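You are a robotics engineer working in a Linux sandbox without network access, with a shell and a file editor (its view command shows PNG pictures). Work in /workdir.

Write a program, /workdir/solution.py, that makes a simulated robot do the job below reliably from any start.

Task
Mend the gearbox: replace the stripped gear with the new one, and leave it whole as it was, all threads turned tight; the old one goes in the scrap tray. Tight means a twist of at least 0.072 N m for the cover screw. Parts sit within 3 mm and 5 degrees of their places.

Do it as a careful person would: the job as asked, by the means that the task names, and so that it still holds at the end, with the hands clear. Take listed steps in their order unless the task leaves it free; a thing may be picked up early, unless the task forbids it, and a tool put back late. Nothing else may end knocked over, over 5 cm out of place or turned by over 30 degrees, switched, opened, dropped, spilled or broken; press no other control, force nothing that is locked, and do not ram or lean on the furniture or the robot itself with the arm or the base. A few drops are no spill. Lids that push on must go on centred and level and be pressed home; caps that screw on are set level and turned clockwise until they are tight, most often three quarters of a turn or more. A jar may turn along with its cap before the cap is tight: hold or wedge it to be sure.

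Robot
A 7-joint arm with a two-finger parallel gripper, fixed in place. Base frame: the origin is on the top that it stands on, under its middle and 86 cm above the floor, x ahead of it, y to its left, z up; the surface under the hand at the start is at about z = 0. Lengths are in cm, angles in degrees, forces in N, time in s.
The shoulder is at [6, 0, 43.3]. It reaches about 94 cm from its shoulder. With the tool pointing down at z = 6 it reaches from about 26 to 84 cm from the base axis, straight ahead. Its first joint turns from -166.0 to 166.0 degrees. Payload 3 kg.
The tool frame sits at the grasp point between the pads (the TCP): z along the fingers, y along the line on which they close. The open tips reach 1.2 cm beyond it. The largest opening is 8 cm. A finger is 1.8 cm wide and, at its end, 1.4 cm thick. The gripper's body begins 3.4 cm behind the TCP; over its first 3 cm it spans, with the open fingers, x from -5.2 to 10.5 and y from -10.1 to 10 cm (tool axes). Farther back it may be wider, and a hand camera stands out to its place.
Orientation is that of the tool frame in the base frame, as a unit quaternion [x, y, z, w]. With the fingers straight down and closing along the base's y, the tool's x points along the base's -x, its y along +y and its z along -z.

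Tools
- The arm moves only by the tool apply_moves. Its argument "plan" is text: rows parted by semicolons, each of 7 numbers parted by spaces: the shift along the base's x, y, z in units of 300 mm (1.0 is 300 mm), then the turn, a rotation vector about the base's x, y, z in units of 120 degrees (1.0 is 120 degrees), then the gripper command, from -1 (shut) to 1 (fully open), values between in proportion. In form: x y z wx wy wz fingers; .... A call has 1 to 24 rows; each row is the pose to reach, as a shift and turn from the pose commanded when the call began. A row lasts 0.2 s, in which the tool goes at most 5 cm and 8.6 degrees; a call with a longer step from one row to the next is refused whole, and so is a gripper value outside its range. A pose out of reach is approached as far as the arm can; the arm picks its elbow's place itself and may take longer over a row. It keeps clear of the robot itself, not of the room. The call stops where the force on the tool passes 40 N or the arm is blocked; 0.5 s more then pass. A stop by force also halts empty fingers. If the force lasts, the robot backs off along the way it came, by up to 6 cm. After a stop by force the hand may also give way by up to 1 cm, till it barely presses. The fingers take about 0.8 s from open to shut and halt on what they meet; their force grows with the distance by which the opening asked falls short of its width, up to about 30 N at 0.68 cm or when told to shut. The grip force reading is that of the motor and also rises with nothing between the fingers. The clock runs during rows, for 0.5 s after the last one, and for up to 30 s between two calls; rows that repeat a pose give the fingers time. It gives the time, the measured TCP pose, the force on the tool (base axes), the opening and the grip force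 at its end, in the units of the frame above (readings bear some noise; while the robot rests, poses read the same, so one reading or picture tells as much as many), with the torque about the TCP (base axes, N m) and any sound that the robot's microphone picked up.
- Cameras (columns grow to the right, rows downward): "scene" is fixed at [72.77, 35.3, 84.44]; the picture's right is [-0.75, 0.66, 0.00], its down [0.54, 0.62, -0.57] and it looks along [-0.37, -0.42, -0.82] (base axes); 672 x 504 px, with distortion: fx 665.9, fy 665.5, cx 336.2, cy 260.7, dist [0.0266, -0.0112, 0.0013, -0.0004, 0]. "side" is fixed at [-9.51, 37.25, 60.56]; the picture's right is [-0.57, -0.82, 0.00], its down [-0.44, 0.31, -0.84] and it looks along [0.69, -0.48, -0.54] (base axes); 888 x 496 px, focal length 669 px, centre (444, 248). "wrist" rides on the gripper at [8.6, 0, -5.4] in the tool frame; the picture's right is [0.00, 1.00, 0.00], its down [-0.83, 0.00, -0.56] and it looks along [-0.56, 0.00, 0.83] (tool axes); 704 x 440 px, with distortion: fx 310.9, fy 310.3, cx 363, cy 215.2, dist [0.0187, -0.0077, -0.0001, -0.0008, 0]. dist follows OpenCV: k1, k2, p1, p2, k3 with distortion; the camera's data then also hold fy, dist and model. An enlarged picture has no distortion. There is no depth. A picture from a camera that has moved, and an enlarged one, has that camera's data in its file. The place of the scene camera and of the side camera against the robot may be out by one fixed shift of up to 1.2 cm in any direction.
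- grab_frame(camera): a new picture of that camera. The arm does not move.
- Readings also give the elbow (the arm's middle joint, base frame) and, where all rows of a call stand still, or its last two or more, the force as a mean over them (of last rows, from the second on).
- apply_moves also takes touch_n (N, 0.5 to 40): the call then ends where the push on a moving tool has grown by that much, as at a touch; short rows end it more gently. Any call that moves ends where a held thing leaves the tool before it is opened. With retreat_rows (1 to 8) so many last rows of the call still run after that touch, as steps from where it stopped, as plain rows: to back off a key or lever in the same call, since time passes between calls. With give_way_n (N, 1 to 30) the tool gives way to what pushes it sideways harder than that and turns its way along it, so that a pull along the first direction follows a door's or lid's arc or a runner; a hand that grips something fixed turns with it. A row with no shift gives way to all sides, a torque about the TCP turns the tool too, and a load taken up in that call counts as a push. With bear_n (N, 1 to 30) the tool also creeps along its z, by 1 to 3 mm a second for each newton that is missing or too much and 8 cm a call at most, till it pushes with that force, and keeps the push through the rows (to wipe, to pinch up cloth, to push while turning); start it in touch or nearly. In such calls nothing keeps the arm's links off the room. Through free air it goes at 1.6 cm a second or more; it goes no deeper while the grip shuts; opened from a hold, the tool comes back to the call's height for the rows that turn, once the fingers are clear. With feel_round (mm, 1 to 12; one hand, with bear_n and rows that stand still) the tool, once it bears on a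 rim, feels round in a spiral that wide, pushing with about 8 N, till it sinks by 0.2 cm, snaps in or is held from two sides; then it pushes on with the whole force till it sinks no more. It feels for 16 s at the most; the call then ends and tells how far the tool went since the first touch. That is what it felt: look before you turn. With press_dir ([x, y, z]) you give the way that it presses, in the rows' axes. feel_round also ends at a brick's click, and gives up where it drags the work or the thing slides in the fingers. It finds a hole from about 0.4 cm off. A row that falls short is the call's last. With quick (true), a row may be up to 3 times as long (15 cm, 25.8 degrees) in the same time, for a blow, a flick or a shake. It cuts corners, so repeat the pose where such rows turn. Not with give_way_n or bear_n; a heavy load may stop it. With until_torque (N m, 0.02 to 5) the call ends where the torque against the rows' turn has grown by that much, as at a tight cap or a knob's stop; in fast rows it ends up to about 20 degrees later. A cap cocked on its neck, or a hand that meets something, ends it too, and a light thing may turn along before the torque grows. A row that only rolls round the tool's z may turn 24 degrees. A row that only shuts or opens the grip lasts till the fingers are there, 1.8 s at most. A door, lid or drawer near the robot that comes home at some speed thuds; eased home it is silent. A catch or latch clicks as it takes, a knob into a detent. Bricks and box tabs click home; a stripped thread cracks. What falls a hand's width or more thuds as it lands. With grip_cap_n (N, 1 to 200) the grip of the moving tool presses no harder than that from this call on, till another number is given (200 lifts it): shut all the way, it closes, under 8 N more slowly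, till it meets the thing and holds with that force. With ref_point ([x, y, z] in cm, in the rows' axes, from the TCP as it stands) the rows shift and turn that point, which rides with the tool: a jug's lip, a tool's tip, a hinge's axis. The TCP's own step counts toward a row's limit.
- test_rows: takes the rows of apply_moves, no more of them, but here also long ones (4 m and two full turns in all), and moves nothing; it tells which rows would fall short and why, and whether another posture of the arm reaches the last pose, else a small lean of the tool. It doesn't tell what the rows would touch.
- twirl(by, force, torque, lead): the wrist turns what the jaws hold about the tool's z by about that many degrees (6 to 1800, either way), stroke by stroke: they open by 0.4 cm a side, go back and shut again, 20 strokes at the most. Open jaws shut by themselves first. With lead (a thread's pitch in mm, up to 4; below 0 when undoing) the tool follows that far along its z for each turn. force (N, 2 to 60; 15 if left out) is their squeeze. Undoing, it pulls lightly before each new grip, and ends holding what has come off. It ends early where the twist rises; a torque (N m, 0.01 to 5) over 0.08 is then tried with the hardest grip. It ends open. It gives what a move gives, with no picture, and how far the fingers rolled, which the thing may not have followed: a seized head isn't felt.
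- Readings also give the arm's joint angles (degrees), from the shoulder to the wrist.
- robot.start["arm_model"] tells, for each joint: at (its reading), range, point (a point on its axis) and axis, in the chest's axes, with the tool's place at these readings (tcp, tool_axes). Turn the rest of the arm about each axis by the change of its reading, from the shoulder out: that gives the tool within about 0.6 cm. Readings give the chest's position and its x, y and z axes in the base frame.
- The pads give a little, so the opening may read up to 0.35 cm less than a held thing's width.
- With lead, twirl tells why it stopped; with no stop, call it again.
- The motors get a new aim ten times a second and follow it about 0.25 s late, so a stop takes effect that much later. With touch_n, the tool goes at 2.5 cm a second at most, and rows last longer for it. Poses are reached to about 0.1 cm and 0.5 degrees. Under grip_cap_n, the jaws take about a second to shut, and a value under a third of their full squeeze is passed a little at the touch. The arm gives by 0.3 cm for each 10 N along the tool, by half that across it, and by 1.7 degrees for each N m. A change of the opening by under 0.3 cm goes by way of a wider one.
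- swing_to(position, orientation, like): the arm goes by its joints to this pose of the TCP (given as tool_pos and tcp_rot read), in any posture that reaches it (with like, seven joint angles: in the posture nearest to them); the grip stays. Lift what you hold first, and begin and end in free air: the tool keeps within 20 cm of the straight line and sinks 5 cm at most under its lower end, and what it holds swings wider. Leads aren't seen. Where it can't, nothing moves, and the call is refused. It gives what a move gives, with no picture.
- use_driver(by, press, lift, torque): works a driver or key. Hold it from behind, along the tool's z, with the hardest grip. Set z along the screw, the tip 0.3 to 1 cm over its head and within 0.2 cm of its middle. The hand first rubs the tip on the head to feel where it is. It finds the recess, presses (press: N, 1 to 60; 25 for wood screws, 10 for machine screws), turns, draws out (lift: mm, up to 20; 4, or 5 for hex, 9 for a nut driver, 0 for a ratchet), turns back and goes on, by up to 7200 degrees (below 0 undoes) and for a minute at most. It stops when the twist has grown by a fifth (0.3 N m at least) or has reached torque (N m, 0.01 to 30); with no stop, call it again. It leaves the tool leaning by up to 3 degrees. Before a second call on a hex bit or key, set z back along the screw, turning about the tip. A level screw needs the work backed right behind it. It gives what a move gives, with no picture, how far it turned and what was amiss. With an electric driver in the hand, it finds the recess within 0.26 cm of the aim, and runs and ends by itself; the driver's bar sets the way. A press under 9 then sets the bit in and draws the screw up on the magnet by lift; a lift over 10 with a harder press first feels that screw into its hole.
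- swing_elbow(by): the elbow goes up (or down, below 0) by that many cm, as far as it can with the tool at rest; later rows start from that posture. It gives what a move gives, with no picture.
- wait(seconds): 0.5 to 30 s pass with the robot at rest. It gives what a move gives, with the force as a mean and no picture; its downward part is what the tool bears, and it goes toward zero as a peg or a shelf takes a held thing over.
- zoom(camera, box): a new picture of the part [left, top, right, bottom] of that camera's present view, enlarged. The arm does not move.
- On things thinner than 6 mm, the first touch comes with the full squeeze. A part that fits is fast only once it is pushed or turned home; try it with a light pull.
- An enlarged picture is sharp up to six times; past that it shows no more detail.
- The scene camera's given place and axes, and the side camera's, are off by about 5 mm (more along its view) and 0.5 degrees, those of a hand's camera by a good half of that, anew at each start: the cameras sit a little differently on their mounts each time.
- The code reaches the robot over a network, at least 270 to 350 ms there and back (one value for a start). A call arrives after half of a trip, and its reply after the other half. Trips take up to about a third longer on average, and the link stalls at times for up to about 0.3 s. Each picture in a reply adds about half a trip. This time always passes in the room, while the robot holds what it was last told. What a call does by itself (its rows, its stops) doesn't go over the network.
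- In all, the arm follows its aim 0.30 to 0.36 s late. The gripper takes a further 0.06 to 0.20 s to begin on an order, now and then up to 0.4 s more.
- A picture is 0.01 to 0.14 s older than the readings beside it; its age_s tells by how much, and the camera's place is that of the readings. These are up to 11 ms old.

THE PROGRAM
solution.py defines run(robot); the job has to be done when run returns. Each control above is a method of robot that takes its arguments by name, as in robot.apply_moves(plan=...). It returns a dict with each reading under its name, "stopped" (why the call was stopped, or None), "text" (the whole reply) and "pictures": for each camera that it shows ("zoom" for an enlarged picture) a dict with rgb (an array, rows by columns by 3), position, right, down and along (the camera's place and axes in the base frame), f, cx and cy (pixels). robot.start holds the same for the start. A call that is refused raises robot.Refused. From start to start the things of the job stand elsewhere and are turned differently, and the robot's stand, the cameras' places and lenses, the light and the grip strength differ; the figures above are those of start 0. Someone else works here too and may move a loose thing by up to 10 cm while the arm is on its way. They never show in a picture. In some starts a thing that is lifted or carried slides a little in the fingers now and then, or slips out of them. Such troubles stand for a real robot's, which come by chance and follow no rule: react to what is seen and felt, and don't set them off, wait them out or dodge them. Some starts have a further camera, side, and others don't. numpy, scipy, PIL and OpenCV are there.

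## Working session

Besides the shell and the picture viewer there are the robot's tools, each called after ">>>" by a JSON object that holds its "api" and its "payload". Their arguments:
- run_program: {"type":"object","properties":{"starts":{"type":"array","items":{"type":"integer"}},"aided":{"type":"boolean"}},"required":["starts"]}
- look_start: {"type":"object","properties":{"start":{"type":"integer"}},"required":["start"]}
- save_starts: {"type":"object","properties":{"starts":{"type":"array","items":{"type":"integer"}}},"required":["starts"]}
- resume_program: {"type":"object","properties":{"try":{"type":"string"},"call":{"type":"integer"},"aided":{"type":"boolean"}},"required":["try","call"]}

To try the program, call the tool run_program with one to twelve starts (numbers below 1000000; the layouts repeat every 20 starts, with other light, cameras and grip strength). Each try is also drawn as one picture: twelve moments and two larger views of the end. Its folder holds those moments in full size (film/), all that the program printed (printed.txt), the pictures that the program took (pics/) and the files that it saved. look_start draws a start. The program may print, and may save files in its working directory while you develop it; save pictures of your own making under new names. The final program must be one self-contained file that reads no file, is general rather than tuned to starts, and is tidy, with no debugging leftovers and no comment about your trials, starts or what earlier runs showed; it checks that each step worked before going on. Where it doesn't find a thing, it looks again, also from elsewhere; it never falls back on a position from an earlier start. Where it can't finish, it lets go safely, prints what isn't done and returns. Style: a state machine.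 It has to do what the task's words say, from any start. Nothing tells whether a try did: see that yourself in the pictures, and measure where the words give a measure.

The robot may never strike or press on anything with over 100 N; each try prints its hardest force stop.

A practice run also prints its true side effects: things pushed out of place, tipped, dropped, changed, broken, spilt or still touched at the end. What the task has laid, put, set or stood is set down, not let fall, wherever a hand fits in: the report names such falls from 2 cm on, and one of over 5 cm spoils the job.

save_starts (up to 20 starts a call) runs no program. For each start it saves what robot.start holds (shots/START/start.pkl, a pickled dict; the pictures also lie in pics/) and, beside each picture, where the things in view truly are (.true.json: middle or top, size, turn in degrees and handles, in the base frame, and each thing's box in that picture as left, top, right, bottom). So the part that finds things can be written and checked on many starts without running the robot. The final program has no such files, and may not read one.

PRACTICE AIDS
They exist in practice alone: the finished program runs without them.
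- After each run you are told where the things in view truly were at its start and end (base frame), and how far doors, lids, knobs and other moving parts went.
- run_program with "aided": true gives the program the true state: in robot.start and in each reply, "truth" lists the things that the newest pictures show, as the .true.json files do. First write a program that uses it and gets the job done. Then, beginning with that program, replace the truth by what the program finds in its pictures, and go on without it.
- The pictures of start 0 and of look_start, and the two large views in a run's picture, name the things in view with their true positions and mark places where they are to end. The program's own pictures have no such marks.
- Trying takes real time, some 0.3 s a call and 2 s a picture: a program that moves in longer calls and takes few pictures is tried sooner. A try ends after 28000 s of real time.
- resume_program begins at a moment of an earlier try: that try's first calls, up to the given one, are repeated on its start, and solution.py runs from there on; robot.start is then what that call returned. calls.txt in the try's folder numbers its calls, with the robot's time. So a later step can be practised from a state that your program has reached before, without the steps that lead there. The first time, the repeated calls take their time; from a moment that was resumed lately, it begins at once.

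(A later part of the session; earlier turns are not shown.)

```bash
cd /workdir && cat src/a_head.py src/c_arm.py
```

```text
"""Mends the gearbox: the stripped gear goes to the scrap tray and the new one takes its place.

Lengths are in cm, angles in degrees, forces in N and torques in N m. The bench frame has its
origin on the table under the gearbox's middle pin, u towards the parts mat and v to the left.
"""
from dataclasses import dataclass
from functools import partial
from itertools import cycle, product

import cv2
import numpy as np
from scipy.ndimage import map_coordinates
from scipy.optimize import differential_evolution, least_squares, minimize
from scipy.spatial.transform import Rotation

UP = np.array([0.0, 0.0, 1.0])
RED, BLUE, GOLD = [1, -2, 1], [-1, 0, 1], [-0.5, 1.5, -1]

# The robot.
FINGERS_DOWN = np.diag([-1.0, 1.0, -1.0])
TIPS = 1.22                 # the finger tips' reach beyond the TCP
HAND = np.array([(x, y, 0) for x in np.linspace(-5.2, 10.5, 12) for y in np.linspace(-10.1, 10.1, 13)
                 if x < 3.6 or abs(y) < 5.1])
WRIST_MIDDLE = -45.0        # the middle of joint 7's range
WRIST_SHARE = 0.85          # the part of a roll that joint 7 takes
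ELBOW_LEAN = 25.0
TRAVEL = 14.5               # the TCP's height at which a held part clears the gearbox

# The bench. A mark is a level circle: u, v, z and radius.
MAT_U = 22.6
MAT_HALF = (7.7, 8.7)
MAT_TOP = 0.4
BUSH_U = -3.12
BLACK_GEAR_U = 2.8
FAR_SCREW_U, NEAR_SCREW_U = 7.3, -7.3
COVER_TOP = 8.6
HEAD_TOP = 9.0              # of a screw that is home
GEAR_PEG = (19.0, 4.5, MAT_TOP)
SPARE_PEG = (26.2, 4.5, MAT_TOP)
COVER_REST = (19.5, -5.4, 1.8)
FREE_SPOT = (13.0, 13.0, 0.0)
TRAY_FLOOR = 0.4
TRAY_ROOM = (5.4, 3.9)      # half its inner length and width
BENCH_MARKS = ([(u, v, 0.69, 0.37) for u in (-9.02, 9.2) for v in (-3.51, 3.51)]
               + [(MAT_U + u, v, 0.53, 0.29) for u in (-6.9, 6.9) for v in (-7.9, 7.9)]
               + [(MAT_U + u, -0.8, 1.85, 0.28) for u in (-2, 2)] + [(BUSH_U, 0, 9.8, 1.08)])
TIGHT = 0.08                # the twist asked for, with a margin


class Trouble(Exception):
    """A step did not go as planned."""


class Stuck(Trouble):
    """A part does not come away."""


def turn(degrees):
    return Rotation.from_rotvec(UP * degrees, degrees=True).as_matrix()


def wrap(degrees, period=360.0):
    return (degrees + period / 2) % period - period / 2


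def heading(vector):
    return np.degrees(np.arctan2(vector[1], vector[0]))


def at_height(point, z):
    return np.array([point[0], point[1], z], float)


def gap(first, second):
    """The distance between two points, seen from above."""
    return np.hypot(first[0] - second[0], first[1] - second[1])


def steps(reach, step):
    count = int(np.ceil(reach / step))
    return np.arange(-count, count + 1) * reach / max(count, 1)


def grid(reach, step):
    return np.stack(np.meshgrid(*(steps(half, step) for half in reach)), -1).reshape(-1, 3)


def circle(radius, z):
    return np.array([turn(angle) @ [radius, 0, z] for angle in range(0, 361, 15)])


def require(condition, complaint):
    if not condition:
        raise Trouble(complaint)


# The parts' shapes, from the middle of their foot. A solid is its corners and whether it is golden.
GEAR_OUTLINE = circle(2.2, 1.39), circle(0.2, 2.22)
BRASS_OUTLINE = circle(2.5, 2.1), circle(0.5, 5.6)
COVER_OUTLINE = (circle(1.13, 1.8), circle(0.55, 1.8),
                 *(np.linspace((-4.7, v, z), (10.9, v, z), 16) for v in (-2.3, 2.3) for z in (0, 0.6)))
BRASS_SOLIDS = [(np.r_[circle(radius, low), circle(radius, high)], golden)
                for radius, low, high, golden in ((0.35, 0, 1.6, 1), (2.45, 1.6, 2.1, 1), (0.5, 2.1, 5.6, 0))]


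@dataclass
class Frame:
    """A place, a yaw and a lean towards that yaw."""
    origin: np.ndarray
    yaw: float
    lean: float = 0.0

    @property
    def axes(self):
        return Rotation.from_euler("yz", [self.lean, self.yaw], degrees=True).as_matrix()

    def __call__(self, u, v, z=0.0):
        return self.origin + self.axes @ [u, v, z]

    def local(self, points):
        return (points - self.origin) @ self.axes

    def shifted(self, u, v, z):
        return Frame(self(u, v, z), self.yaw)


class Arm:
    """Moves of the tool, given as absolute positions and yaws; it is upright unless it is told to lean."""

    def __init__(self, robot):
        self.robot = robot
        self.model = robot.start["arm_model"]
        self.reading = robot.start
        self.shoulder = np.add(self.model["point"][1], self.reading["chest position"])
        self.opening = self.width
        self.yaw = self.lean = 0.0
        self.take_measured_aim()

    @property
    def position(self):
        return np.array(self.reading["tool_pos"], float)

    @property
    def height(self):
        return self.reading["tool_pos"][2]

    @property
    def axes(self):
        return Rotation.from_quat(self.reading["tcp_rot"]).as_matrix()

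    @property
    def width(self):
        return self.reading["gripper_width"]

    def take_measured_aim(self):
        self.aim, self.aim_axes = self.position, self.axes
        self.yaw += wrap(heading(-self.axes[:, 0]) - self.yaw)

    def axes_at(self, yaw):
        return Frame(self.aim, yaw, self.lean).axes @ FINGERS_DOWN

    def plan(self, rows):
        """Rows of (position, yaw, opening) as the robot takes them."""
        lines = []
        for position, yaw, opening in rows:
            spin = Rotation.from_matrix(self.axes_at(yaw) @ self.aim_axes.T).as_rotvec(degrees=True)
            if abs(spin[2] - (yaw - self.yaw)) > 180:
                spin *= 1 - 360 / np.linalg.norm(spin)
            numbers = [*(position - self.aim) / 30, *spin / 120, np.clip(opening / 4 - 1, -1, 1)]
            lines.append(" ".join(f"{number:.5f}" for number in numbers))
        return ";".join(lines)

    def follow(self, rows, **options):
        """Runs the rows; gives why they stopped, or an empty text."""
        self.reading = self.robot.apply_moves(plan=self.plan(rows), **options)
        short = any(key.startswith("out of reach") for key in self.reading)
        stopped = self.reading["stopped"] or ("out of reach" if short else "")
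        goal, yaw, self.opening = rows[-1]
        if "as was asked" in stopped:
            way = (goal - self.aim) / np.linalg.norm(goal - self.aim)
            self.aim = self.aim + way * (way @ (self.position - self.aim))
        elif stopped or "bear_n" in options:
            self.yaw = (self.yaw + yaw) / 2
            self.take_measured_aim()
        else:
            self.aim, self.yaw, self.aim_axes = np.array(goal, float), yaw, self.axes_at(yaw)
        return stopped

    def reaches(self, *poses):
        """Whether the tool can go through these poses (position, yaw)."""
        reply = self.robot.test_rows(plan=self.plan([(*pose, self.opening) for pose in poses]))
        return "would fall short" not in reply

    def line(self, goal, yaw, step):
        count = int(max(1, np.ceil(np.linalg.norm(goal - self.aim) / step), np.ceil(abs(yaw - self.yaw) / 7.5)))
        return [(self.aim + (goal - self.aim) * part, self.yaw + (yaw - self.yaw) * part, self.opening)
                for part in np.arange(1, count + 1) / count]

    def move(self, goal, yaw=None, step=3.0):
        """Goes straight through free air."""
        rows = self.line(goal, self.yaw if yaw is None else yaw, step)
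        rows.append(rows[-1])
        for first in range(0, len(rows), 24):
            stopped = self.follow(rows[first:first + 24])
            require(not stopped, f"a move was stopped ({stopped})")
        if np.linalg.norm(self.reading["force"]) < 2.0:
            self.aim += 0.3 * (self.position - self.aim)

    def move_to_height(self, z):
        self.move(at_height(self.aim, z), step=2.0)

    def settle(self, goal, across=0.05, upright=1.0):
        """Goes to the goal and corrects till the measured position is this close to it."""
        error = np.zeros(3)
        for _ in range(4):
            self.move(goal + 0.4 * error)
            error = goal - self.position
            if gap(goal, self.position) <= across and abs(error[2]) <= upright:
                return

    def press_to(self, z, force, step=0.15):
        """Goes straight up or down to z; gives whether it met something before."""
        rows = self.line(at_height(self.aim, z), self.yaw, max(step, abs(z - self.aim[2]) / 23))
        stopped = self.follow(rows, touch_n=force)
        require(not stopped or "force on the tool" in stopped, f"a careful move was stopped ({stopped})")
        return bool(stopped)

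    def feel_in(self):
        """Bears lightly on what is below and feels round for the way in; gives whether it found that."""
        return "it sank" in self.follow([(self.aim, self.yaw, self.opening)] * 3, bear_n=4, feel_round=3)

    def roll(self, by, climb=0.0, **options):
        """Turns about the tool's own axis; gives why it stopped, or an empty text."""
        count = int(max(1, np.ceil(abs(by) / 22)))
        return self.follow([(self.aim + UP * climb * part, self.yaw + by * part, self.opening)
                            for part in np.arange(1, count + 1) / count], **options)

    def turn_to(self, yaw):
        while abs(yaw - self.yaw) > 1:
            stopped = self.roll(np.clip(yaw - self.yaw, -260, 260))
            require(not stopped, f"a turn of the hand was stopped ({stopped})")

    def lean_to(self, lean):
        """Leans the tool about the line on which the fingers close."""
        while abs(lean - self.lean) > 0.01:
            self.lean += np.clip(lean - self.lean, -6, 6)
            stopped = self.follow([(self.aim, self.yaw, self.opening)])
            require(not stopped, f"a lean of the hand was stopped ({stopped})")

    def yaw_for_wrist(self, angle):
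        """The yaw at which joint 7 has about this angle."""
        return self.yaw + (self.reading["joint angles"][6] - angle) / WRIST_SHARE

    def easy_yaw(self, yaw):
        """The same direction, by the turn that keeps joint 7 nearest to its middle."""
        middle = self.yaw_for_wrist(WRIST_MIDDLE)
        return middle + wrap(yaw - middle)

    def jaws(self, opening):
        self.follow([(self.aim, self.yaw, opening)] * 2)

    def chain(self, angles):
        """The tool's position and axes and the joints' places at these joint angles."""
        axes, origin, joints = np.eye(3), np.array(self.reading["chest position"], float), []
        for angle, at, point, axis in zip(angles, self.model["at"], self.model["point"], self.model["axis"]):
            joints.append(origin + axes @ point)
            step = Rotation.from_rotvec((angle - at) * np.array(axis), degrees=True).as_matrix()
            origin = origin + axes @ (point - step @ point)
            axes = axes @ step
        return origin + axes @ self.model["tcp"], axes @ np.array(self.model["tool_axes"]).T, joints

    def elbow_lean(self, angles):
        joints = self.chain(angles)[2]
        reach, elbow = joints[5] - joints[0], joints[3] - joints[0]
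        left = np.cross(UP, reach)
        over = np.cross(reach, left)
        return np.degrees(np.arctan2(elbow @ left / np.linalg.norm(left), elbow @ over / np.linalg.norm(over)))

    def swing(self, angles):
        position, axes, _ = self.chain(angles)
        self.reading = self.robot.swing_to(position=position.tolist(), like=angles.tolist(),
                                           orientation=Rotation.from_matrix(axes).as_quat().tolist())
        self.take_measured_aim()

    def face(self, direction, wrist_angle=0):
        """Draws the hand in, high and upright, with the elbow up and the arm pointing in this direction."""
        if self.height < 24:
            self.follow(self.line(at_height(self.aim, 24), self.yaw, 2.0))
        ready = np.array([direction, -20, 0, 150, 0, 50, wrist_angle], float)
        self.swing((self.reading["joint angles"] + ready) / 2)
        self.swing(ready)

    def take_posture(self, position, yaw):
        """Swings to a pose with the elbow leaning to the left, clear of the singular postures."""
        axes = self.axes_at(yaw)

        def misfit(angles):
            at, at_axes, _ = self.chain(angles)
            return np.r_[at - position, 30 * Rotation.from_matrix(at_axes @ axes.T).as_rotvec(),
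                         0.1 * (self.elbow_lean(angles) - ELBOW_LEAN)]

        guess = [heading(position - self.shoulder) + 50, 30, -40, 130, 50, 30, WRIST_MIDDLE]
        low, high = np.array(self.model["range"]).T
        self.swing(least_squares(misfit, np.clip(guess, low + 1, high - 1), bounds=(low, high)).x)


class HandCamera:
    """Enlarged pictures from the camera on the hand."""

    def __init__(self, robot, arm):
        self.robot, self.arm = robot, arm
        self.view = View(robot.start["pictures"]["wrist"])
        self.mount = (self.view.position - arm.position) @ arm.axes, arm.axes.T @ self.view.axes
        self.error = np.zeros(6)

    def look(self, point, span):
        """A view of about this width round the point."""
        view, arm = self.view, self.arm
        view.position, view.axes = arm.position + arm.axes @ self.mount[0], arm.axes @ self.mount[1]
        size = np.array(view.colour.shape[1::-1])
        depth = max(1.0, (point - view.position) @ view.axes[:, 2])
        half = size / 2 * np.clip(view.picture["f"] * span / depth / size[0], 1 / 6, 1)
        middle = np.clip(view.project(point), half, size - half)
        box = [int(edge) for edge in (*(middle - half), *(middle + half))]
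        return View(self.robot.zoom(camera="wrist", box=box)["pictures"]["zoom"], self.error)
```

```bash
cd /workdir && cat src/d_job.py | head -420
```

```text
@dataclass(eq=False)
class Part:
    """A thing that is carried by its upright stem; heights count from its foot."""
    name: str
    outline: tuple
    shoulder: float         # the face on which the finger tips come to rest
    top: float              # the end of the stem
    stem: float             # its width
    seat: tuple             # the part's place in the gearbox
    entry: float            # how far above its seat it meets its pin
    span: float = 12.0      # the width of a close view of it
    spin: float = 0.0       # the turn to allow for; a gear's doesn't show
    hand_turn: float = 0.0  # the hand's yaw against the part's
    place: Frame = None     # where it was last known to be
    loose: bool = False     # whether it may have left that place

    @property
    def grip_height(self):
        return self.shoulder + TIPS + 0.1

    @property
    def touch_height(self):
        return self.place.origin[2] + self.shoulder + TIPS


class Job:
    """The steps of the repair. Each raises Trouble unless it has worked."""

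    def __init__(self, robot):
        self.robot = robot
        self.arm = Arm(robot)
        self.camera = HandCamera(robot, self.arm)
        self.views = {name: View(picture) for name, picture in robot.start["pictures"].items()}
        self.cover = Part("cover", COVER_OUTLINE, 0.6, 1.8, 2.15, (BUSH_U, 0, 8.0), 3.2,
                          span=26, spin=25, hand_turn=-90)
        self.brass = Part("brass gear", BRASS_OUTLINE, 2.1, 5.6, 0.97, (BUSH_U, 0, 5.6), 1.8)
        self.old = Part("stripped gear", GEAR_OUTLINE, 1.39, 2.22, 0.92, (0, 0, 5.6), 2.8)
        self.new = Part("new gear", GEAR_OUTLINE, 1.39, 2.22, 0.92, (0, 0, 5.6), 2.8)
        self.bench = self.tray = self.held = None
        self.undone = {FAR_SCREW_U: 0, NEAR_SCREW_U: 0}
        self.vantages = cycle(((0, 0), (35, 60), (-25, -60), (15, -120)))

    # Finding things

    def survey(self):
        arm = self.arm
        rough, fit = spot_bench(self.views.values())
        require(fit > 0.12, "the gearbox was not seen")
        arm.face(heading(rough(10, 0) - arm.shoulder))
        arm.move(rough(10, 0, 32), arm.easy_yaw(rough.yaw))
        arm.take_posture(rough(10, 0, 24), rough.yaw)
        views = []
        for hand, hand_turn, target in (((0, 0, 17), -80, (0, 0, 5)), ((0, 0, 17), 80, (0, 0, 5)),
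                                        ((19, 0, 13), 0, (22, 0, 1))):
            self.hover(rough(*hand), rough.yaw + hand_turn, hand[2])
            views.append(self.camera.look(rough(*target), 28))
        self.bench, self.camera.error = calibrate(views, rough)
        for part in (self.cover, self.brass, self.old):
            part.place = self.bench.shifted(*part.seat)
        self.new.place, self.new.loose = self.bench.shifted(*GEAR_PEG), True

    def look_around(self):
        """Takes new pictures with the arm at another bearing from the middle of the scene camera's view."""
        scene = self.views["scene"]
        middle = scene.position - scene.axes[:, 2] * scene.position[2] / scene.axes[2, 2]
        bearing, wrist_angle = next(self.vantages)
        self.arm.face(heading(middle - self.arm.shoulder) + bearing, wrist_angle)
        self.take_views()

    def take_views(self):
        self.views = {name: View(self.robot.grab_frame(camera=name)["pictures"][name]) for name in self.views}

    def look_at(self, point, yaw, span):
        """A view of the point from above it, or from as near to that as the arm is at ease."""
        shoulder = self.arm.shoulder
        outward = Frame(at_height(shoulder, 0), heading(point - shoulder))
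        self.hover(outward(np.clip(gap(point, shoulder), 26, 75), 0), yaw)
        return self.camera.look(point, span)

    def ground(self, point):
        """The frame on the mat or on the table under the point."""
        u, v, _ = self.bench.local(point)
        return self.bench.shifted(u, v, MAT_TOP if np.all(np.abs([u - MAT_U, v]) < MAT_HALF) else 0)

    def find_tray(self):
        for attempt in range(4):
            if self.tray is None:
                if attempt:
                    self.take_views()
                found = [spot_tray(view, self.bench.origin, 42) for view in self.views.values()]
                self.tray = max(found, key=lambda pair: pair[1])[0]
            seen, fit = spot_tray(self.look_at(self.tray.origin, self.bench.yaw - 90, 99), self.tray.origin, 22)
            log('tray', seen, fit)
            near = gap(seen.origin, self.tray.origin) < 4
            self.tray = seen if fit > 0.45 else None
            if self.tray and near:
                return
        raise Trouble("the scrap tray was not found")

    def find(self, part, yaw):
        """Checks from two sides that the part stands where it was left, and else searches for it."""
        for side in () if part.place.lean else (0, -60):
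            view = self.look_at(part.place(0, 0, part.shoulder), yaw + side, part.span)
            seen, fit = locate([view], part.outline, part.place, (2, 2, 0), part.spin)
            log('find', part.name, fit, part.place.local(seen.origin), seen.yaw - part.place.yaw)
            if fit > 0.45:
                if part is self.cover or gap(seen.origin, part.place.origin) > 0.15:
                    part.place = seen
                return
        self.search(part)

    def gear_places(self, part, point, reach):
        """Where round the point a white gear's face may be: over the table or the gearbox, and not at another gear."""
        places = at_height(point, 4.8) + grid((reach, reach, 3.6), 0.3)
        u, v, z = self.bench.local(places).T
        possible = (z < 2.5) | (z > 6) & (abs(u) < 8) & (abs(v) < 4)
        for other in ((self.new if part is self.old else self.old).place.origin, self.bench(BLACK_GEAR_U, 0)):
            possible &= gap(places.T, other) > 2
        return places[possible]

    def spot(self, part, point, reach, span):
        """Looks round the point from three sides; gives the part's frame, however it lies, and the fit."""
        views = [self.look_at(point, self.bench.yaw + side, span) for side in (-100, 0, 100)]
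        if part is self.cover:
            seen, fit = locate(views, part.outline[:2], Frame(at_height(point, 1), 0), (reach, reach, 1))
        elif part is self.brass:
            seen, fit = spot_brass(views, point, reach)
        else:
            seen, fit = spot_gear(views, self.gear_places(part, point, reach))
        log('spot', self.bench.local(seen(0, 0, part.top / 2)), seen.lean, wrap(seen.yaw - self.bench.yaw), fit)
        if seen.lean > 168:
            return Frame(seen.origin, self.bench.yaw - 90, 180), fit
        if seen.lean < 12:
            return locate(views, part.outline, Frame(seen.origin, self.bench.yaw), (1.2, 1.2, 0.8), part.spin and 180)
        return seen, fit

    def search(self, part):
        """Looks for a part that has fallen or been moved: round the hand, its last place and the gearbox."""
        for point in (self.arm.aim, part.place.origin, self.bench(12, 6), self.bench(20, 0), self.bench(-4, 0)):
            seen, _ = self.spot(part, point, 17, 99)
            seen, fit = self.spot(part, seen(0, 0, part.shoulder), 3, part.span + 2)
            log('seen', self.bench.local(seen(0, 0, part.top / 2)), seen.lean, fit)
            if fit > 0.43:
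                part.place = seen
                return
        raise Trouble(f"the {part.name} was not found")

    # Carrying parts

    def hover(self, point, yaw, z=TRAVEL):
        arm = self.arm
        if arm.aim[2] < z - 0.3:
            arm.move_to_height(z)
        arm.move(at_height(point, z), arm.easy_yaw(yaw))

    def room(self, part, point, yaw, z):
        """The hand's distance from the gearbox and the brass gear, and from the leaflet and the robot's stand."""
        hand = point + HAND @ (turn(yaw) @ FINGERS_DOWN).T
        u, v, _ = self.bench.local(hand).T
        work = np.hypot(np.maximum(abs(u) - FAR_SCREW_U, 0), v).min() - 1.0
        if part is not self.brass:
            work = min(work, gap(hand.T, self.brass.place.origin).min() - 1.0)
        return work if z < COVER_TOP - 1 else np.inf, min(v.min() + 13 + 0.7 * z, gap(hand.T, (0, 0)).min() - 17)

    def free_pose(self, part, points, yaws, z, enough=0.9):
        """The first point and yaw at which the hand can come down to z with enough room, else with the most."""
        def merit(pose):
            work, others = self.room(part, *pose, z)
            return work > 0.7, min(work, others, enough)

        arm = self.arm
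        for point, yaw in sorted(product(points, map(arm.easy_yaw, yaws)), key=merit, reverse=True):
            way = arm.aim, at_height(point, 11), at_height(0.98 * point, z + 2), at_height(point, z)
            if arm.reaches(*((position, yaw) for position in way)):
                log('pose', self.bench.local(point), wrap(yaw - self.bench.yaw), np.array(self.room(part, point, yaw, z)))
                return point, yaw
        raise Trouble("the hand has no room to come down")

    def come_down(self, point, z):
        """Lowers the hand to this height over the point, stopping at anything that is in the way."""
        require(not self.arm.press_to(z, 5, 0.5), "something is in the way")
        self.arm.settle(at_height(point, z), 0.12)

    def touch_shoulder(self, part, tolerance):
        """Rests the open finger tips on the part; checks that it stands at its height."""
        touched = self.arm.press_to(part.touch_height - tolerance - 0.4, 3)
        require(touched and abs(self.arm.height - part.touch_height) < tolerance,
                f"the {part.name} is not at its height")

    def take_fallen(self, part, lean=0):
        """Takes a toppled gear by the end of its stem or hub; gives how far the hand is from square to its lean."""
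        arm, place = self.arm, part.place
        end = place(0, 0, 0 if self.hub_up(part) else min(part.top + 0.2, part.shoulder + 2.8))
        z = max(end[2] - 0.6, self.ground(end).origin[2] + 0.2) + TIPS
        turns = sorted(range(-180, 180, 15), key=lambda angle: (abs(wrap(angle, 180)), abs(angle)))
        _, yaw = self.free_pose(part, [end], np.add(place.yaw + 180, turns), z)
        self.hover(end, yaw)
        arm.jaws(part.stem + 1.3)
        arm.lean_to(lean)
        self.come_down(end, z + 1.0)
        arm.press_to(z, 4)
        arm.jaws(0)
        require(self.holds(part), f"the fingers missed the {part.name}")
        self.held = part
        return wrap(yaw - place.yaw - 180)

    def hub_up(self, part):
        return part is not self.brass and part.place.lean > 90

    def set_upright(self, part):
        """Sets a toppled gear down on open table, with the hand leaning so as to right it as far as it can."""
        arm, place, spot = self.arm, part.place, self.bench.shifted(*FREE_SPOT)
        there = gap(place.origin, spot.origin) < 6 and abs(wrap(place.yaw + 90 - spot.yaw)) < 45
        turn_over = there and self.hub_up(part)
        askew = self.take_fallen(part, -40 if turn_over else 0)
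        self.hover(spot.origin, spot.yaw + 90 + askew, 8 if there else TRAVEL)
        arm.move_to_height(8)
        if turn_over:
            arm.lean_to(62)
        elif abs(askew) < 20 and not self.hub_up(part):
            arm.lean_to(min(place.lean, 55))
        arm.press_to(2.75 if turn_over else 2.3, 3, 0.2)
        self.release(spot)
        arm.move(arm.aim - 3 * arm.axes[:, 2], step=1.0)
        arm.move_to_height(TRAVEL)
        arm.lean_to(0)

    def holds(self, part):
        return abs(self.arm.width - part.stem) < 0.3

    def take_hold(self, part):
        arm = self.arm
        self.hover(part.place.origin, part.place.yaw + part.hand_turn)
        arm.jaws(part.stem + 1.3)
        self.come_down(part.place.origin, part.touch_height + 1.5)
        self.touch_shoulder(part, 0.5)
        arm.move_to_height(arm.aim[2] + 0.1)
        arm.jaws(0)
        require(self.holds(part), f"the fingers missed the {part.name}")

    def pick(self, part):
        """Finds the part, sets it upright if need be, and lifts it off its pin."""
        if self.held is part:
            return
        arm = self.arm
        if part.loose:
            self.find(part, part.place.yaw + part.hand_turn)
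        if part is self.old and part.place.lean:
            self.take_fallen(part)
            return
        for _ in range(6):
            if part.place.lean:
                self.set_upright(part)
                self.find(part, arm.yaw)
        require(not part.place.lean, f"the {part.name} does not stand up")
        if part.touch_height < COVER_TOP - 1:
            turns = (-90, 90) if part is self.cover else sorted(range(-180, 180, 5), key=abs)
            _, yaw = self.free_pose(part, [part.place.origin], np.add(part.place.yaw, turns), part.touch_height)
            part.hand_turn = wrap(yaw - part.place.yaw)
        part.loose = True
        self.take_hold(part)
        gripped_at = arm.aim[2]
        if all(arm.press_to(gripped_at + part.entry + 0.5, 15, 0.25) for _ in range(3)):
            arm.press_to(gripped_at, 5)
            raise Stuck(f"the {part.name} is stuck")
        self.held = part
        require(self.holds(part), f"the {part.name} slipped from the fingers")

    def lift_cover(self):
        """Picks the cover up; if it is still held down, the screws are turned further out."""
        try:
            self.pick(self.cover)
        except Stuck:
            self.recover()
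            for u in (FAR_SCREW_U, NEAR_SCREW_U):
                self.undo_screw(u)
            raise

    def check_grip(self):
        """Checks that the part is still held and, where it matters, looks how far it has turned in the fingers."""
        arm, part = self.arm, self.held
        require(self.holds(part), f"the {part.name} slipped from the fingers")
        if part.spin:
            slack = (part.top - part.shoulder) / 2
            guess = Frame(arm.position - UP * (part.grip_height + slack - 0.1), arm.yaw - part.hand_turn)
            view = self.camera.look(guess(0, 0, part.shoulder), part.span)
            seen, fit = locate([view], part.outline, guess, (0, 0, slack), part.spin)
            part.hand_turn = arm.yaw - seen.yaw
            log('GRIP', part.name, 'slide', arm.height - seen.origin[2] - part.grip_height, 'turn', seen.yaw - guess.yaw, 'fit', fit)

    def bring_over(self, place):
        """Holds the part over the place, turned as it should stand there."""
        self.hover(place.origin, place.yaw + self.held.hand_turn)
        self.check_grip()
        if self.held.spin:
            self.hover(place.origin, place.yaw + self.held.hand_turn)

    def lower(self, place, height):
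        """Lowers the held part till its foot is this high above the place, or till it meets something."""
        z = place.origin[2] + self.held.grip_height + height
        if not self.arm.press_to(z, 4, 0.5):
            self.arm.settle(at_height(place.origin, z), 0.07)

    def regrip(self, z):
        """Slides the barely open fingers down the stem of a part that stands, in case it has slid in them."""
        arm = self.arm
        arm.jaws(self.held.stem + 0.2)
        arm.press_to(z - 0.5, 3)
        arm.move_to_height(arm.aim[2] + 0.1)
        arm.jaws(0)

    def release(self, place):
        part, self.held = self.held, None
        part.place = place
        self.arm.jaws(part.stem + 1.3)

    def set_down(self, place):
        """Lowers the held part till it stands at the place below, and lets go."""
        arm, part = self.arm, self.held
        self.lower(place, 1.2)
        require(arm.press_to(place.origin[2] + part.grip_height - 0.8, 4), f"nothing bears the {part.name}")
        require(self.holds(part), f"the {part.name} slipped from the fingers")
        require(arm.height < place.origin[2] + part.top + TIPS + 0.1, f"something is in the way of the {part.name}")
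        self.release(place)

    def slide_on(self, place):
        """Slides the held part home on its pin, lets go and feels that it is down."""
        arm, part = self.arm, self.held
        home = place.origin[2] + part.grip_height
        self.bring_over(place)
        self.lower(place, part.entry + 0.7)
        for wiggle in (1, -1, 2.5, -2.5, 0):
            arm.press_to(home - 0.4, 3, 0.1)
            if arm.height > home + 0.06:
                arm.feel_in()
            if arm.height > home + 0.2:
                self.regrip(home)
            require(self.holds(part), f"the {part.name} slipped from the fingers")
            if arm.height < home + 0.2:
                break
            self.check_grip()
            arm.move(at_height(place.origin, arm.height + 0.3), arm.easy_yaw(place.yaw + part.hand_turn + wiggle))
        else:
            raise Trouble(f"the {part.name} does not go onto its pin")
        self.release(place)
        arm.move_to_height(home + 0.4)
        self.touch_shoulder(part, 0.16)
        arm.move_to_height(TRAVEL)

    def lay_aside(self, spot):
        place = self.bench.shifted(*spot)
        self.bring_over(place)
        self.set_down(place)

    def park_brass(self):
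        """Stands the brass gear on the spare peg or, where that is out of reach, in the bush of the cover."""
        place = self.bench.shifted(*SPARE_PEG)
        if not self.arm.reaches(*((place(2, 0, z), self.arm.easy_yaw(place.yaw)) for z in (TRAVEL, 3))):
            self.find(self.cover, place.yaw)
            place = self.cover.place.shifted(0, 0, 0.2)
        self.slide_on(place)

    def scrap(self):
        arm, part = self.arm, self.old
        self.find_tray()
        spots = [self.tray(u, v, TRAY_FLOOR) for u in (0, -2.2, 2.2) for v in (0, -0.7, 0.7)]
        yaws = [arm.yaw_for_wrist(angle) for angle in range(-180, 91, 10)]
        spot, yaw = self.free_pose(part, spots, yaws, TRAY_FLOOR + part.grip_height - 0.8, enough=10)
        above = arm.aim
        arm.turn_to(yaw)
        arm.move(at_height(spot, 11))
        self.set_down(Frame(spot, yaw))
        arm.move_to_height(11)
        arm.move(above)
        self.find_tray()
        self.find(part, arm.yaw)
        u, v, _ = self.tray.local(part.place.origin)
        require(abs(u) < TRAY_ROOM[0] and abs(v) < TRAY_ROOM[1], "the stripped gear is not in the tray")

    def fit_cover(self):
        self.slide_on(self.bench.shifted(*self.cover.seat))

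    def fit_gear(self):
        """Slides the held gear onto its pin, with the fingers across the row of gears."""
        part = self.held
        part.hand_turn = np.clip(wrap(part.hand_turn, 180), -45, 45)
        self.slide_on(self.bench.shifted(*part.seat))

    # Screws

    def go_to_screw(self, u):
        arm = self.arm
        if arm.elbow_lean(arm.reading["joint angles"]) > ELBOW_LEAN + 20:
            self.hover(self.bench(10, 0), self.bench.yaw)
            arm.move_to_height(24)
            arm.take_posture(arm.aim, self.bench.yaw)
            arm.move_to_height(TRAVEL)
        self.hover(self.bench(u, 0), self.bench.yaw, TRAVEL - 1)
        arm.jaws(1.7)
        self.come_down(self.bench(u, 0), COVER_TOP + TIPS + 0.6)

    def grip_screw(self, u, wrist_angle, tips_over_cover):
        """Winds the open hand back over the screw and takes its head."""
        arm, low = self.arm, self.bench(u, 0, COVER_TOP + TIPS)
        arm.jaws(1.7)
        arm.move(low + 0.6 * UP)
        arm.turn_to(arm.yaw_for_wrist(wrist_angle))
        arm.settle(low + 0.4 * UP, 0.1)
        arm.settle(low + tips_over_cover * UP, 0.2, 0.07)
        arm.jaws(0)
        require(0.6 < arm.width < 1.0, "the fingers missed the screw's head")

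    def undo_screw(self, u):
        """Turns the screw out of its thread and leaves it standing in the cover."""
        arm = self.arm
        self.go_to_screw(u)
        for _ in range(16):
            self.grip_screw(u, 50, 0.1 if self.undone[u] < 600 else 0.2)
            before = arm.yaw
            arm.roll(220, climb=0.05)
```

```bash
cd /workdir && sed -n 420,500p src/d_job.py; cat src/e_run.py src/z_dev.py; cat mk.sh lg.sh lg2.sh edit.py xc.py
```

```text
            arm.roll(220, climb=0.05)
            self.undone[u] += arm.yaw - before
            gripped_at = arm.aim[2]
            if self.undone[u] > 1900 and not arm.press_to(gripped_at + 0.45, 5, 0.1) and arm.width > 0.6:
                arm.press_to(gripped_at - 0.2, 3, 0.1)
                arm.jaws(1.7)
                arm.move_to_height(TRAVEL - 1)
                return
        raise Trouble("a screw does not come out")

    def touch_head(self, u):
        """Rests the shut finger tips on the screw's head; gives how far it stands proud."""
        arm, top = self.arm, self.bench(u, 0, HEAD_TOP + TIPS)
        arm.jaws(1.7)
        arm.move(top + UP)
        arm.turn_to(arm.yaw_for_wrist(-120))
        arm.jaws(0)
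        arm.settle(top + 0.8 * UP)
        require(arm.press_to(top[2] - 0.3, 3, 0.1), "the screw's head was not felt")
        return arm.height - top[2]

    def tighten_screw(self, u):
        """Runs the screw home between the fingers, then turns it with the tips pressed on its head."""
        arm = self.arm
        self.go_to_screw(u)
        for stroke in range(16):
            self.grip_screw(u, -140, 0.2)
            resists = arm.roll(-220, climb=-0.06, until_torque=0.06)
            if (resists or stroke > 10) and self.touch_head(u) < 0.07:
                break
        else:
            raise Trouble("a screw does not go home")
        probe(self, u, 'seated')
        self.grip_screw(u, -140, 0.12)
        arm.roll(-66)
        probe(self, u, 'plain')
        self.touch_head(u)
        arm.follow([(arm.aim, arm.yaw, 0)] * 8, bear_n=30)
        stopped = arm.roll(-66, bear_n=30, until_torque=TIGHT)
        probe(self, u, 'topcheck')
        arm.roll(-66, bear_n=30)
        arm.move_to_height(TRAVEL - 1)
        probe(self, u, 'top')
        require("torque" in stopped, "a screw does not get tight")

    # Getting clear

    def recover(self):
        """Lets go of all but a part that is still carried, and rises."""
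        arm = self.arm
        if self.held and not self.holds(self.held):
            self.held = None
        if not self.held:
            arm.jaws(max(arm.opening, arm.width + 1.0))
        if arm.height < TRAVEL - 1.5:
            arm.move_to_height(TRAVEL - 1)
        arm.lean_to(0)

    def withdraw(self):
        if self.held:
            self.lay_aside(FREE_SPOT)
        if self.bench:
            self.hover(self.bench(10, 0), self.bench.yaw)
            self.arm.move_to_height(28)
        self.arm.jaws(8)


def states(job):
    """Each state's action, the state that follows it, and the one that follows trouble in it."""
    return {
        "find the gearbox": (job.survey, "undo the far screw", "look around"),
        "look around": (job.look_around, "find the gearbox", "look around"),
        "undo the far screw": (partial(job.undo_screw, FAR_SCREW_U), "undo the near screw", "undo the far screw"),
        "undo the near screw": (partial(job.undo_screw, NEAR_SCREW_U), "lift the cover", "undo the near screw"),
        "lift the cover": (job.lift_cover, "lay the cover aside", "lift the cover"),
        "lay the cover aside": (partial(job.lay_aside, COVER_REST), "lift the brass gear", "lift the cover"),
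        "lift the brass gear": (partial(job.pick, job.brass), "park the brass gear", "lift the brass gear"),
        "park the brass gear": (job.park_brass, "lift the stripped gear", "lift the brass gear"),
        "lift the stripped gear": (partial(job.pick, job.old), "scrap the stripped gear", "lift the stripped gear"),
        "scrap the stripped gear": (job.scrap, "fetch the new gear", "lift the stripped gear"),
        "fetch the new gear": (partial(job.pick, job.new), "fit the new gear", "fetch the new gear"),
        "fit the new gear": (job.fit_gear, "fetch the brass gear", "fetch the new gear"),
        "fetch the brass gear": (partial(job.pick, job.brass), "fit the brass gear", "fetch the brass gear"),
        "fit the brass gear": (job.fit_gear, "fetch the cover", "fetch the brass gear"),
        "fetch the cover": (partial(job.pick, job.cover), "fit the cover", "fetch the cover"),
        "fit the cover": (job.fit_cover, "tighten the far screw", "fetch the cover"),
        "tighten the far screw": (partial(job.tighten_screw, FAR_SCREW_U), "tighten the near screw",
                                  "tighten the far screw"),
        "tighten the near screw": (partial(job.tighten_screw, NEAR_SCREW_U), "done", "tighten the near screw"),
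    }


def attempt(robot, action):
    """Runs the action; prints why if it fails, and gives whether it worked."""
    try:
        action()
    except (Trouble, robot.Refused) as trouble:
        print(f"Trouble: {trouble}.")
        return False
    return True


def run(robot):
    job = Job(robot)
    table = states(job)
    troubles = dict.fromkeys(table, 0)
    state = "find the gearbox"
    while state != "done" and troubles[state] < 5:
        action, after_success, after_trouble = table[state]
        if attempt(robot, action):
            state = after_success
        else:
            troubles[state] += 1
            if not attempt(robot, job.recover):
                attempt(robot, job.recover)
            state = after_trouble
    attempt(robot, job.withdraw)
    if state == "done":
        print("The gearbox is mended.")
    else:
        steps = list(table)
        print("Not done:", ", ".join(steps[steps.index(state):]) + ".")


# ---------------- development harness ----------------
import pickle, os, time
np.set_printoptions(precision=2, suppress=True, linewidth=200)
_log = open('log.txt', 'w', buffering=1)
def log(*a): _log.write(' '.join(f'{x:.2f}' if isinstance(x, (float, np.floating)) else str(x) for x in a) + '\n')
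BENCH = [None]
_print = print
def print(*a): log('!!', *a); _print(*a)
_SKIP = ('clock','tool_pos','tcp_rot','force','ft_torque','gripper_width','finger_force','text','truth','pictures','joint angles','elbow','chest position','chest axes','arm_model',"joints allow a turn about the tool's z of",'stops so far','mean force')
class Spy:
    def __init__(s, robot): s.r = robot; s.start = robot.start; s.Refused = robot.Refused; s.n = RESUME[1] if RESUME else 0; s.job = None; s.truth = None; s.seen = set()
    def __getattr__(s, name):
        def call(**kw):
            l = getattr(s.r, name)(**kw); s.n += 1
            opt = {k: v for k, v in kw.items() if k not in ('plan', 'like', 'position', 'orientation', 'box')}
            if 'tool_pos' in l and name not in ('zoom', 'grab_frame'):
                p = np.array(l['tool_pos']); b = s.job and s.job.bench
                yaw = heading(-Rotation.from_quat(l['tcp_rot']).as_matrix()[:, 0]) - (b.yaw if b else 0)
                log(f'  {s.n} {l["clock"]}', name[:5], opt or '', b.local(p) if b else p, f'y{wrap(yaw):.0f} j7 {l["joint angles"][6]:.0f} el{s.job.arm.elbow_lean(l["joint angles"]):.0f}', 'F', l['force'], 'T', l['ft_torque'][2], 'w', l['gripper_width'], l['finger_force'], (l['stopped'] or '').split('; the comm')[0][-110:], {k: v for k, v in l.items() if not k.startswith('stopped') and k not in _SKIP} or '')
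            elif name != 'test_rows': log(f'  {s.n}', name, opt)
            if l.get('truth'):
                s.truth = l['truth']; b = s.job and s.job.bench
                if b:
                    out = []
                    for t in l['truth']:
                        if 'centre' in t and any(n in t['name'] for n in ('gear', 'cover', 'scrap')):
                            c = b.local(np.array(t['centre'])); text = f'{t["name"][:9]} {c.round(1)} y{wrap(t["yaw"]-b.yaw-180):.0f} t{t["tilt"]}'
                            if (t['name'], text) not in s.seen: out.append(text)
                    s.seen = {(t['name'], f'{t["name"][:9]} {b.local(np.array(t["centre"])).round(1)} y{wrap(t["yaw"]-b.yaw-180):.0f} t{t["tilt"]}') for t in l['truth'] if 'centre' in t}
                    if out: log('     truth', '; '.join(out))
            return l
        return call
def probe(job, u, tag):
    if 'truth' in job.robot.start:
        job.robot.r.zoom(camera='wrist', box=[300, 280, 440, 368]) if False else None
        job.camera.look(job.bench(u, 0, 9), 4)
        log('PROBE', tag, [round(wrap(180 + job.bench.yaw - t['yaw'])) for t in job.robot.truth if t['name'] == 'cover screw' and gap(t['centre'], job.bench(u, 0)) < 2])
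_states, _run = states, run
_KEEP = lambda job: {k: v for k, v in job.__dict__.items() if k not in ('robot', 'arm', 'camera', 'vantages')}
def states(job):
    job.robot.job = job; table = _states(job)
    def wrapped(name, action):
        def go():
            BENCH[0] = job.bench
            log('==', name, 'call', job.robot.n)
            plain = lambda f: f and (f.origin, f.yaw, f.lean)
            pickle.dump(dict(state=name, bench=plain(job.bench), tray=plain(job.tray), error=job.camera.error, held=job.held and job.held.name, undone=job.undone,
                             parts={p.name: (plain(p.place), p.loose, p.hand_turn) for p in (job.cover, job.brass, job.old, job.new)}, opening=job.arm.opening), open(f'state_{job.robot.n}.pkl', 'wb'))
            action()
            if name == 'find the gearbox': log('bench', job.bench, job.camera.error)
        return go
    table = {k: (wrapped(k, a), b, c) for k, (a, b, c) in table.items()}
    if RESUME:
        n = max(k for k in (int(f[6:-4]) for f in os.listdir(f'/workdir/runs/{RESUME[0]}') if f.startswith('state_')) if k <= RESUME[1])
        d = pickle.load(open(f'/workdir/runs/{RESUME[0]}/state_{n}.pkl', 'rb')); F = lambda t: t and Frame(*t)
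        job.arm.reading = job.robot.now; job.arm.take_measured_aim(); job.arm.opening = d['opening']
        job.bench, job.tray, job.camera.error, job.undone = F(d['bench']), F(d['tray']), d['error'], d['undone']
        for p in (job.cover, job.brass, job.old, job.new):
            p.place, p.loose = F(d['parts'][p.name][0]), d['parts'][p.name][1]
            p.hand_turn = (*d['parts'][p.name], p.hand_turn)[2]
            if d['held'] == p.name: job.held = p
        table['find the gearbox'] = (lambda: None, d['state'], d['state'])
        if 'experiment' in globals(): table['find the gearbox'] = (lambda: (BENCH.__setitem__(0, job.bench), experiment(job)), THEN, 'done')
    elif 'experiment' in globals(): table['undo the far screw'] = (lambda: experiment(job), THEN, 'done')
    if STOP: table = {k: (a, 'done' if k == STOP else b, c) for k, (a, b, c) in table.items()}
    return table
def run(robot):
    spy = Spy(robot)
    if RESUME:
        spy.now = robot.start; spy.start = pickle.load(open(f'/workdir/runs/{RESUME[0]}/start.pkl', 'rb'))
        if 'truth' not in robot.start: spy.start.pop('truth', None)
    pickle.dump(spy.start, open('start.pkl', 'wb'))
    _run(spy)
THEN = 'done'
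#!/bin/bash
# mk.sh [RESUME tuple] [STOP state] [experiment file] -> dev solution.py
cd /workdir; cat src/[a-e]_*.py > solution.py; echo -e "\nRESUME=${1:-None}\nSTOP=${2:-None}" >> solution.py; cat src/z_dev.py $3 >> solution.py; python3 -m py_compile solution.py
#!/bin/bash
# lg.sh run 'from' 'to' [maxlines]: compact log
sed -n "/$2/,/$3/p" /workdir/runs/$1/log.txt | sed -E 's/stopped in row//; s/the force on the tool changed by as much as was asked/TOUCH/; s/ apply / /; s/ j7 -?[0-9]+ el-?[0-9]+//; s/ T -?[0-9.]+//; s/\{.touch_n.: ([0-9]+)\}/t\1/; s/ +/ /g; s/it sank and bears again, or is held from two sides/SANK/; s/the tool went since the first touch//' | cut -c1-${W:-190} | head -${4:-60}
#!/bin/bash
# lg2.sh run 'from' [n]: very compact log (no zooms, no look moves)
W=260 ./lg.sh $1 "$2" 'XXXX' 900 | grep -vE "^ ?[0-9]+ zoom" | sed -E 's/;? ?scrap tra[^;]*//; s/black gea[^;]*;//; s/ (new gear|stripped) \[[^;]*;?//g; s/ [0-9]+\.[0-9] / /' | grep -vE "^ truth *$" | grep -vE "^ ?[0-9]+ \[[^]]* 14\.[0-9]+ ?\] y-?[0-9]+ F[^]]*\] w [0-9.]+ 0\.[0-9]+ $" | head -${3:-60}
def between(path, a, b, new):
    path = '/workdir/src/' + path
    s = open(path).read(); i = s.index(a); j = s.index(b, i)
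    open(path, 'w').write(s[:i] + new + s[j:])
def sub(path, *pairs):
    path = '/workdir/src/' + path
    s = open(path).read()
    for a, b in pairs:
        assert s.count(a) == 1, (s.count(a), a)
        s = s.replace(a, b)
    open(path, 'w').write(s)

THEN = 'done'
def experiment(job):
    arm, b, part = job.arm, job.bench, job.new
    rng = np.random.default_rng(int(abs(job.robot.start['tool_pos'][0]) * 100))
    def retry(*actions):
        for _ in range(5):
            if all(attempt(job.robot, a) for a in actions): return True
            attempt(job.robot, job.recover) or attempt(job.robot, job.recover)
        raise Trouble('gave up')
    for i in range(3):
        log('== drop', i, 'call', job.robot.n)
        retry(partial(job.pick, part))
        where = b(19 + rng.uniform(-1.2, 1.2), 4.5 + rng.uniform(-1.2, 1.2)) if i != 1 else b(rng.uniform(12, 17), rng.uniform(0, 5))
        job.hover(where, b.yaw + rng.uniform(-30, 30))
        arm.lean_to(rng.choice([0, 20, 50]))
        arm.jaws(2.2); job.held = None
        arm.lean_to(0)
        retry(partial(job.pick, part), partial(job.slide_on, b.shifted(*GEAR_PEG)))
        log('== back on its peg', i)
```

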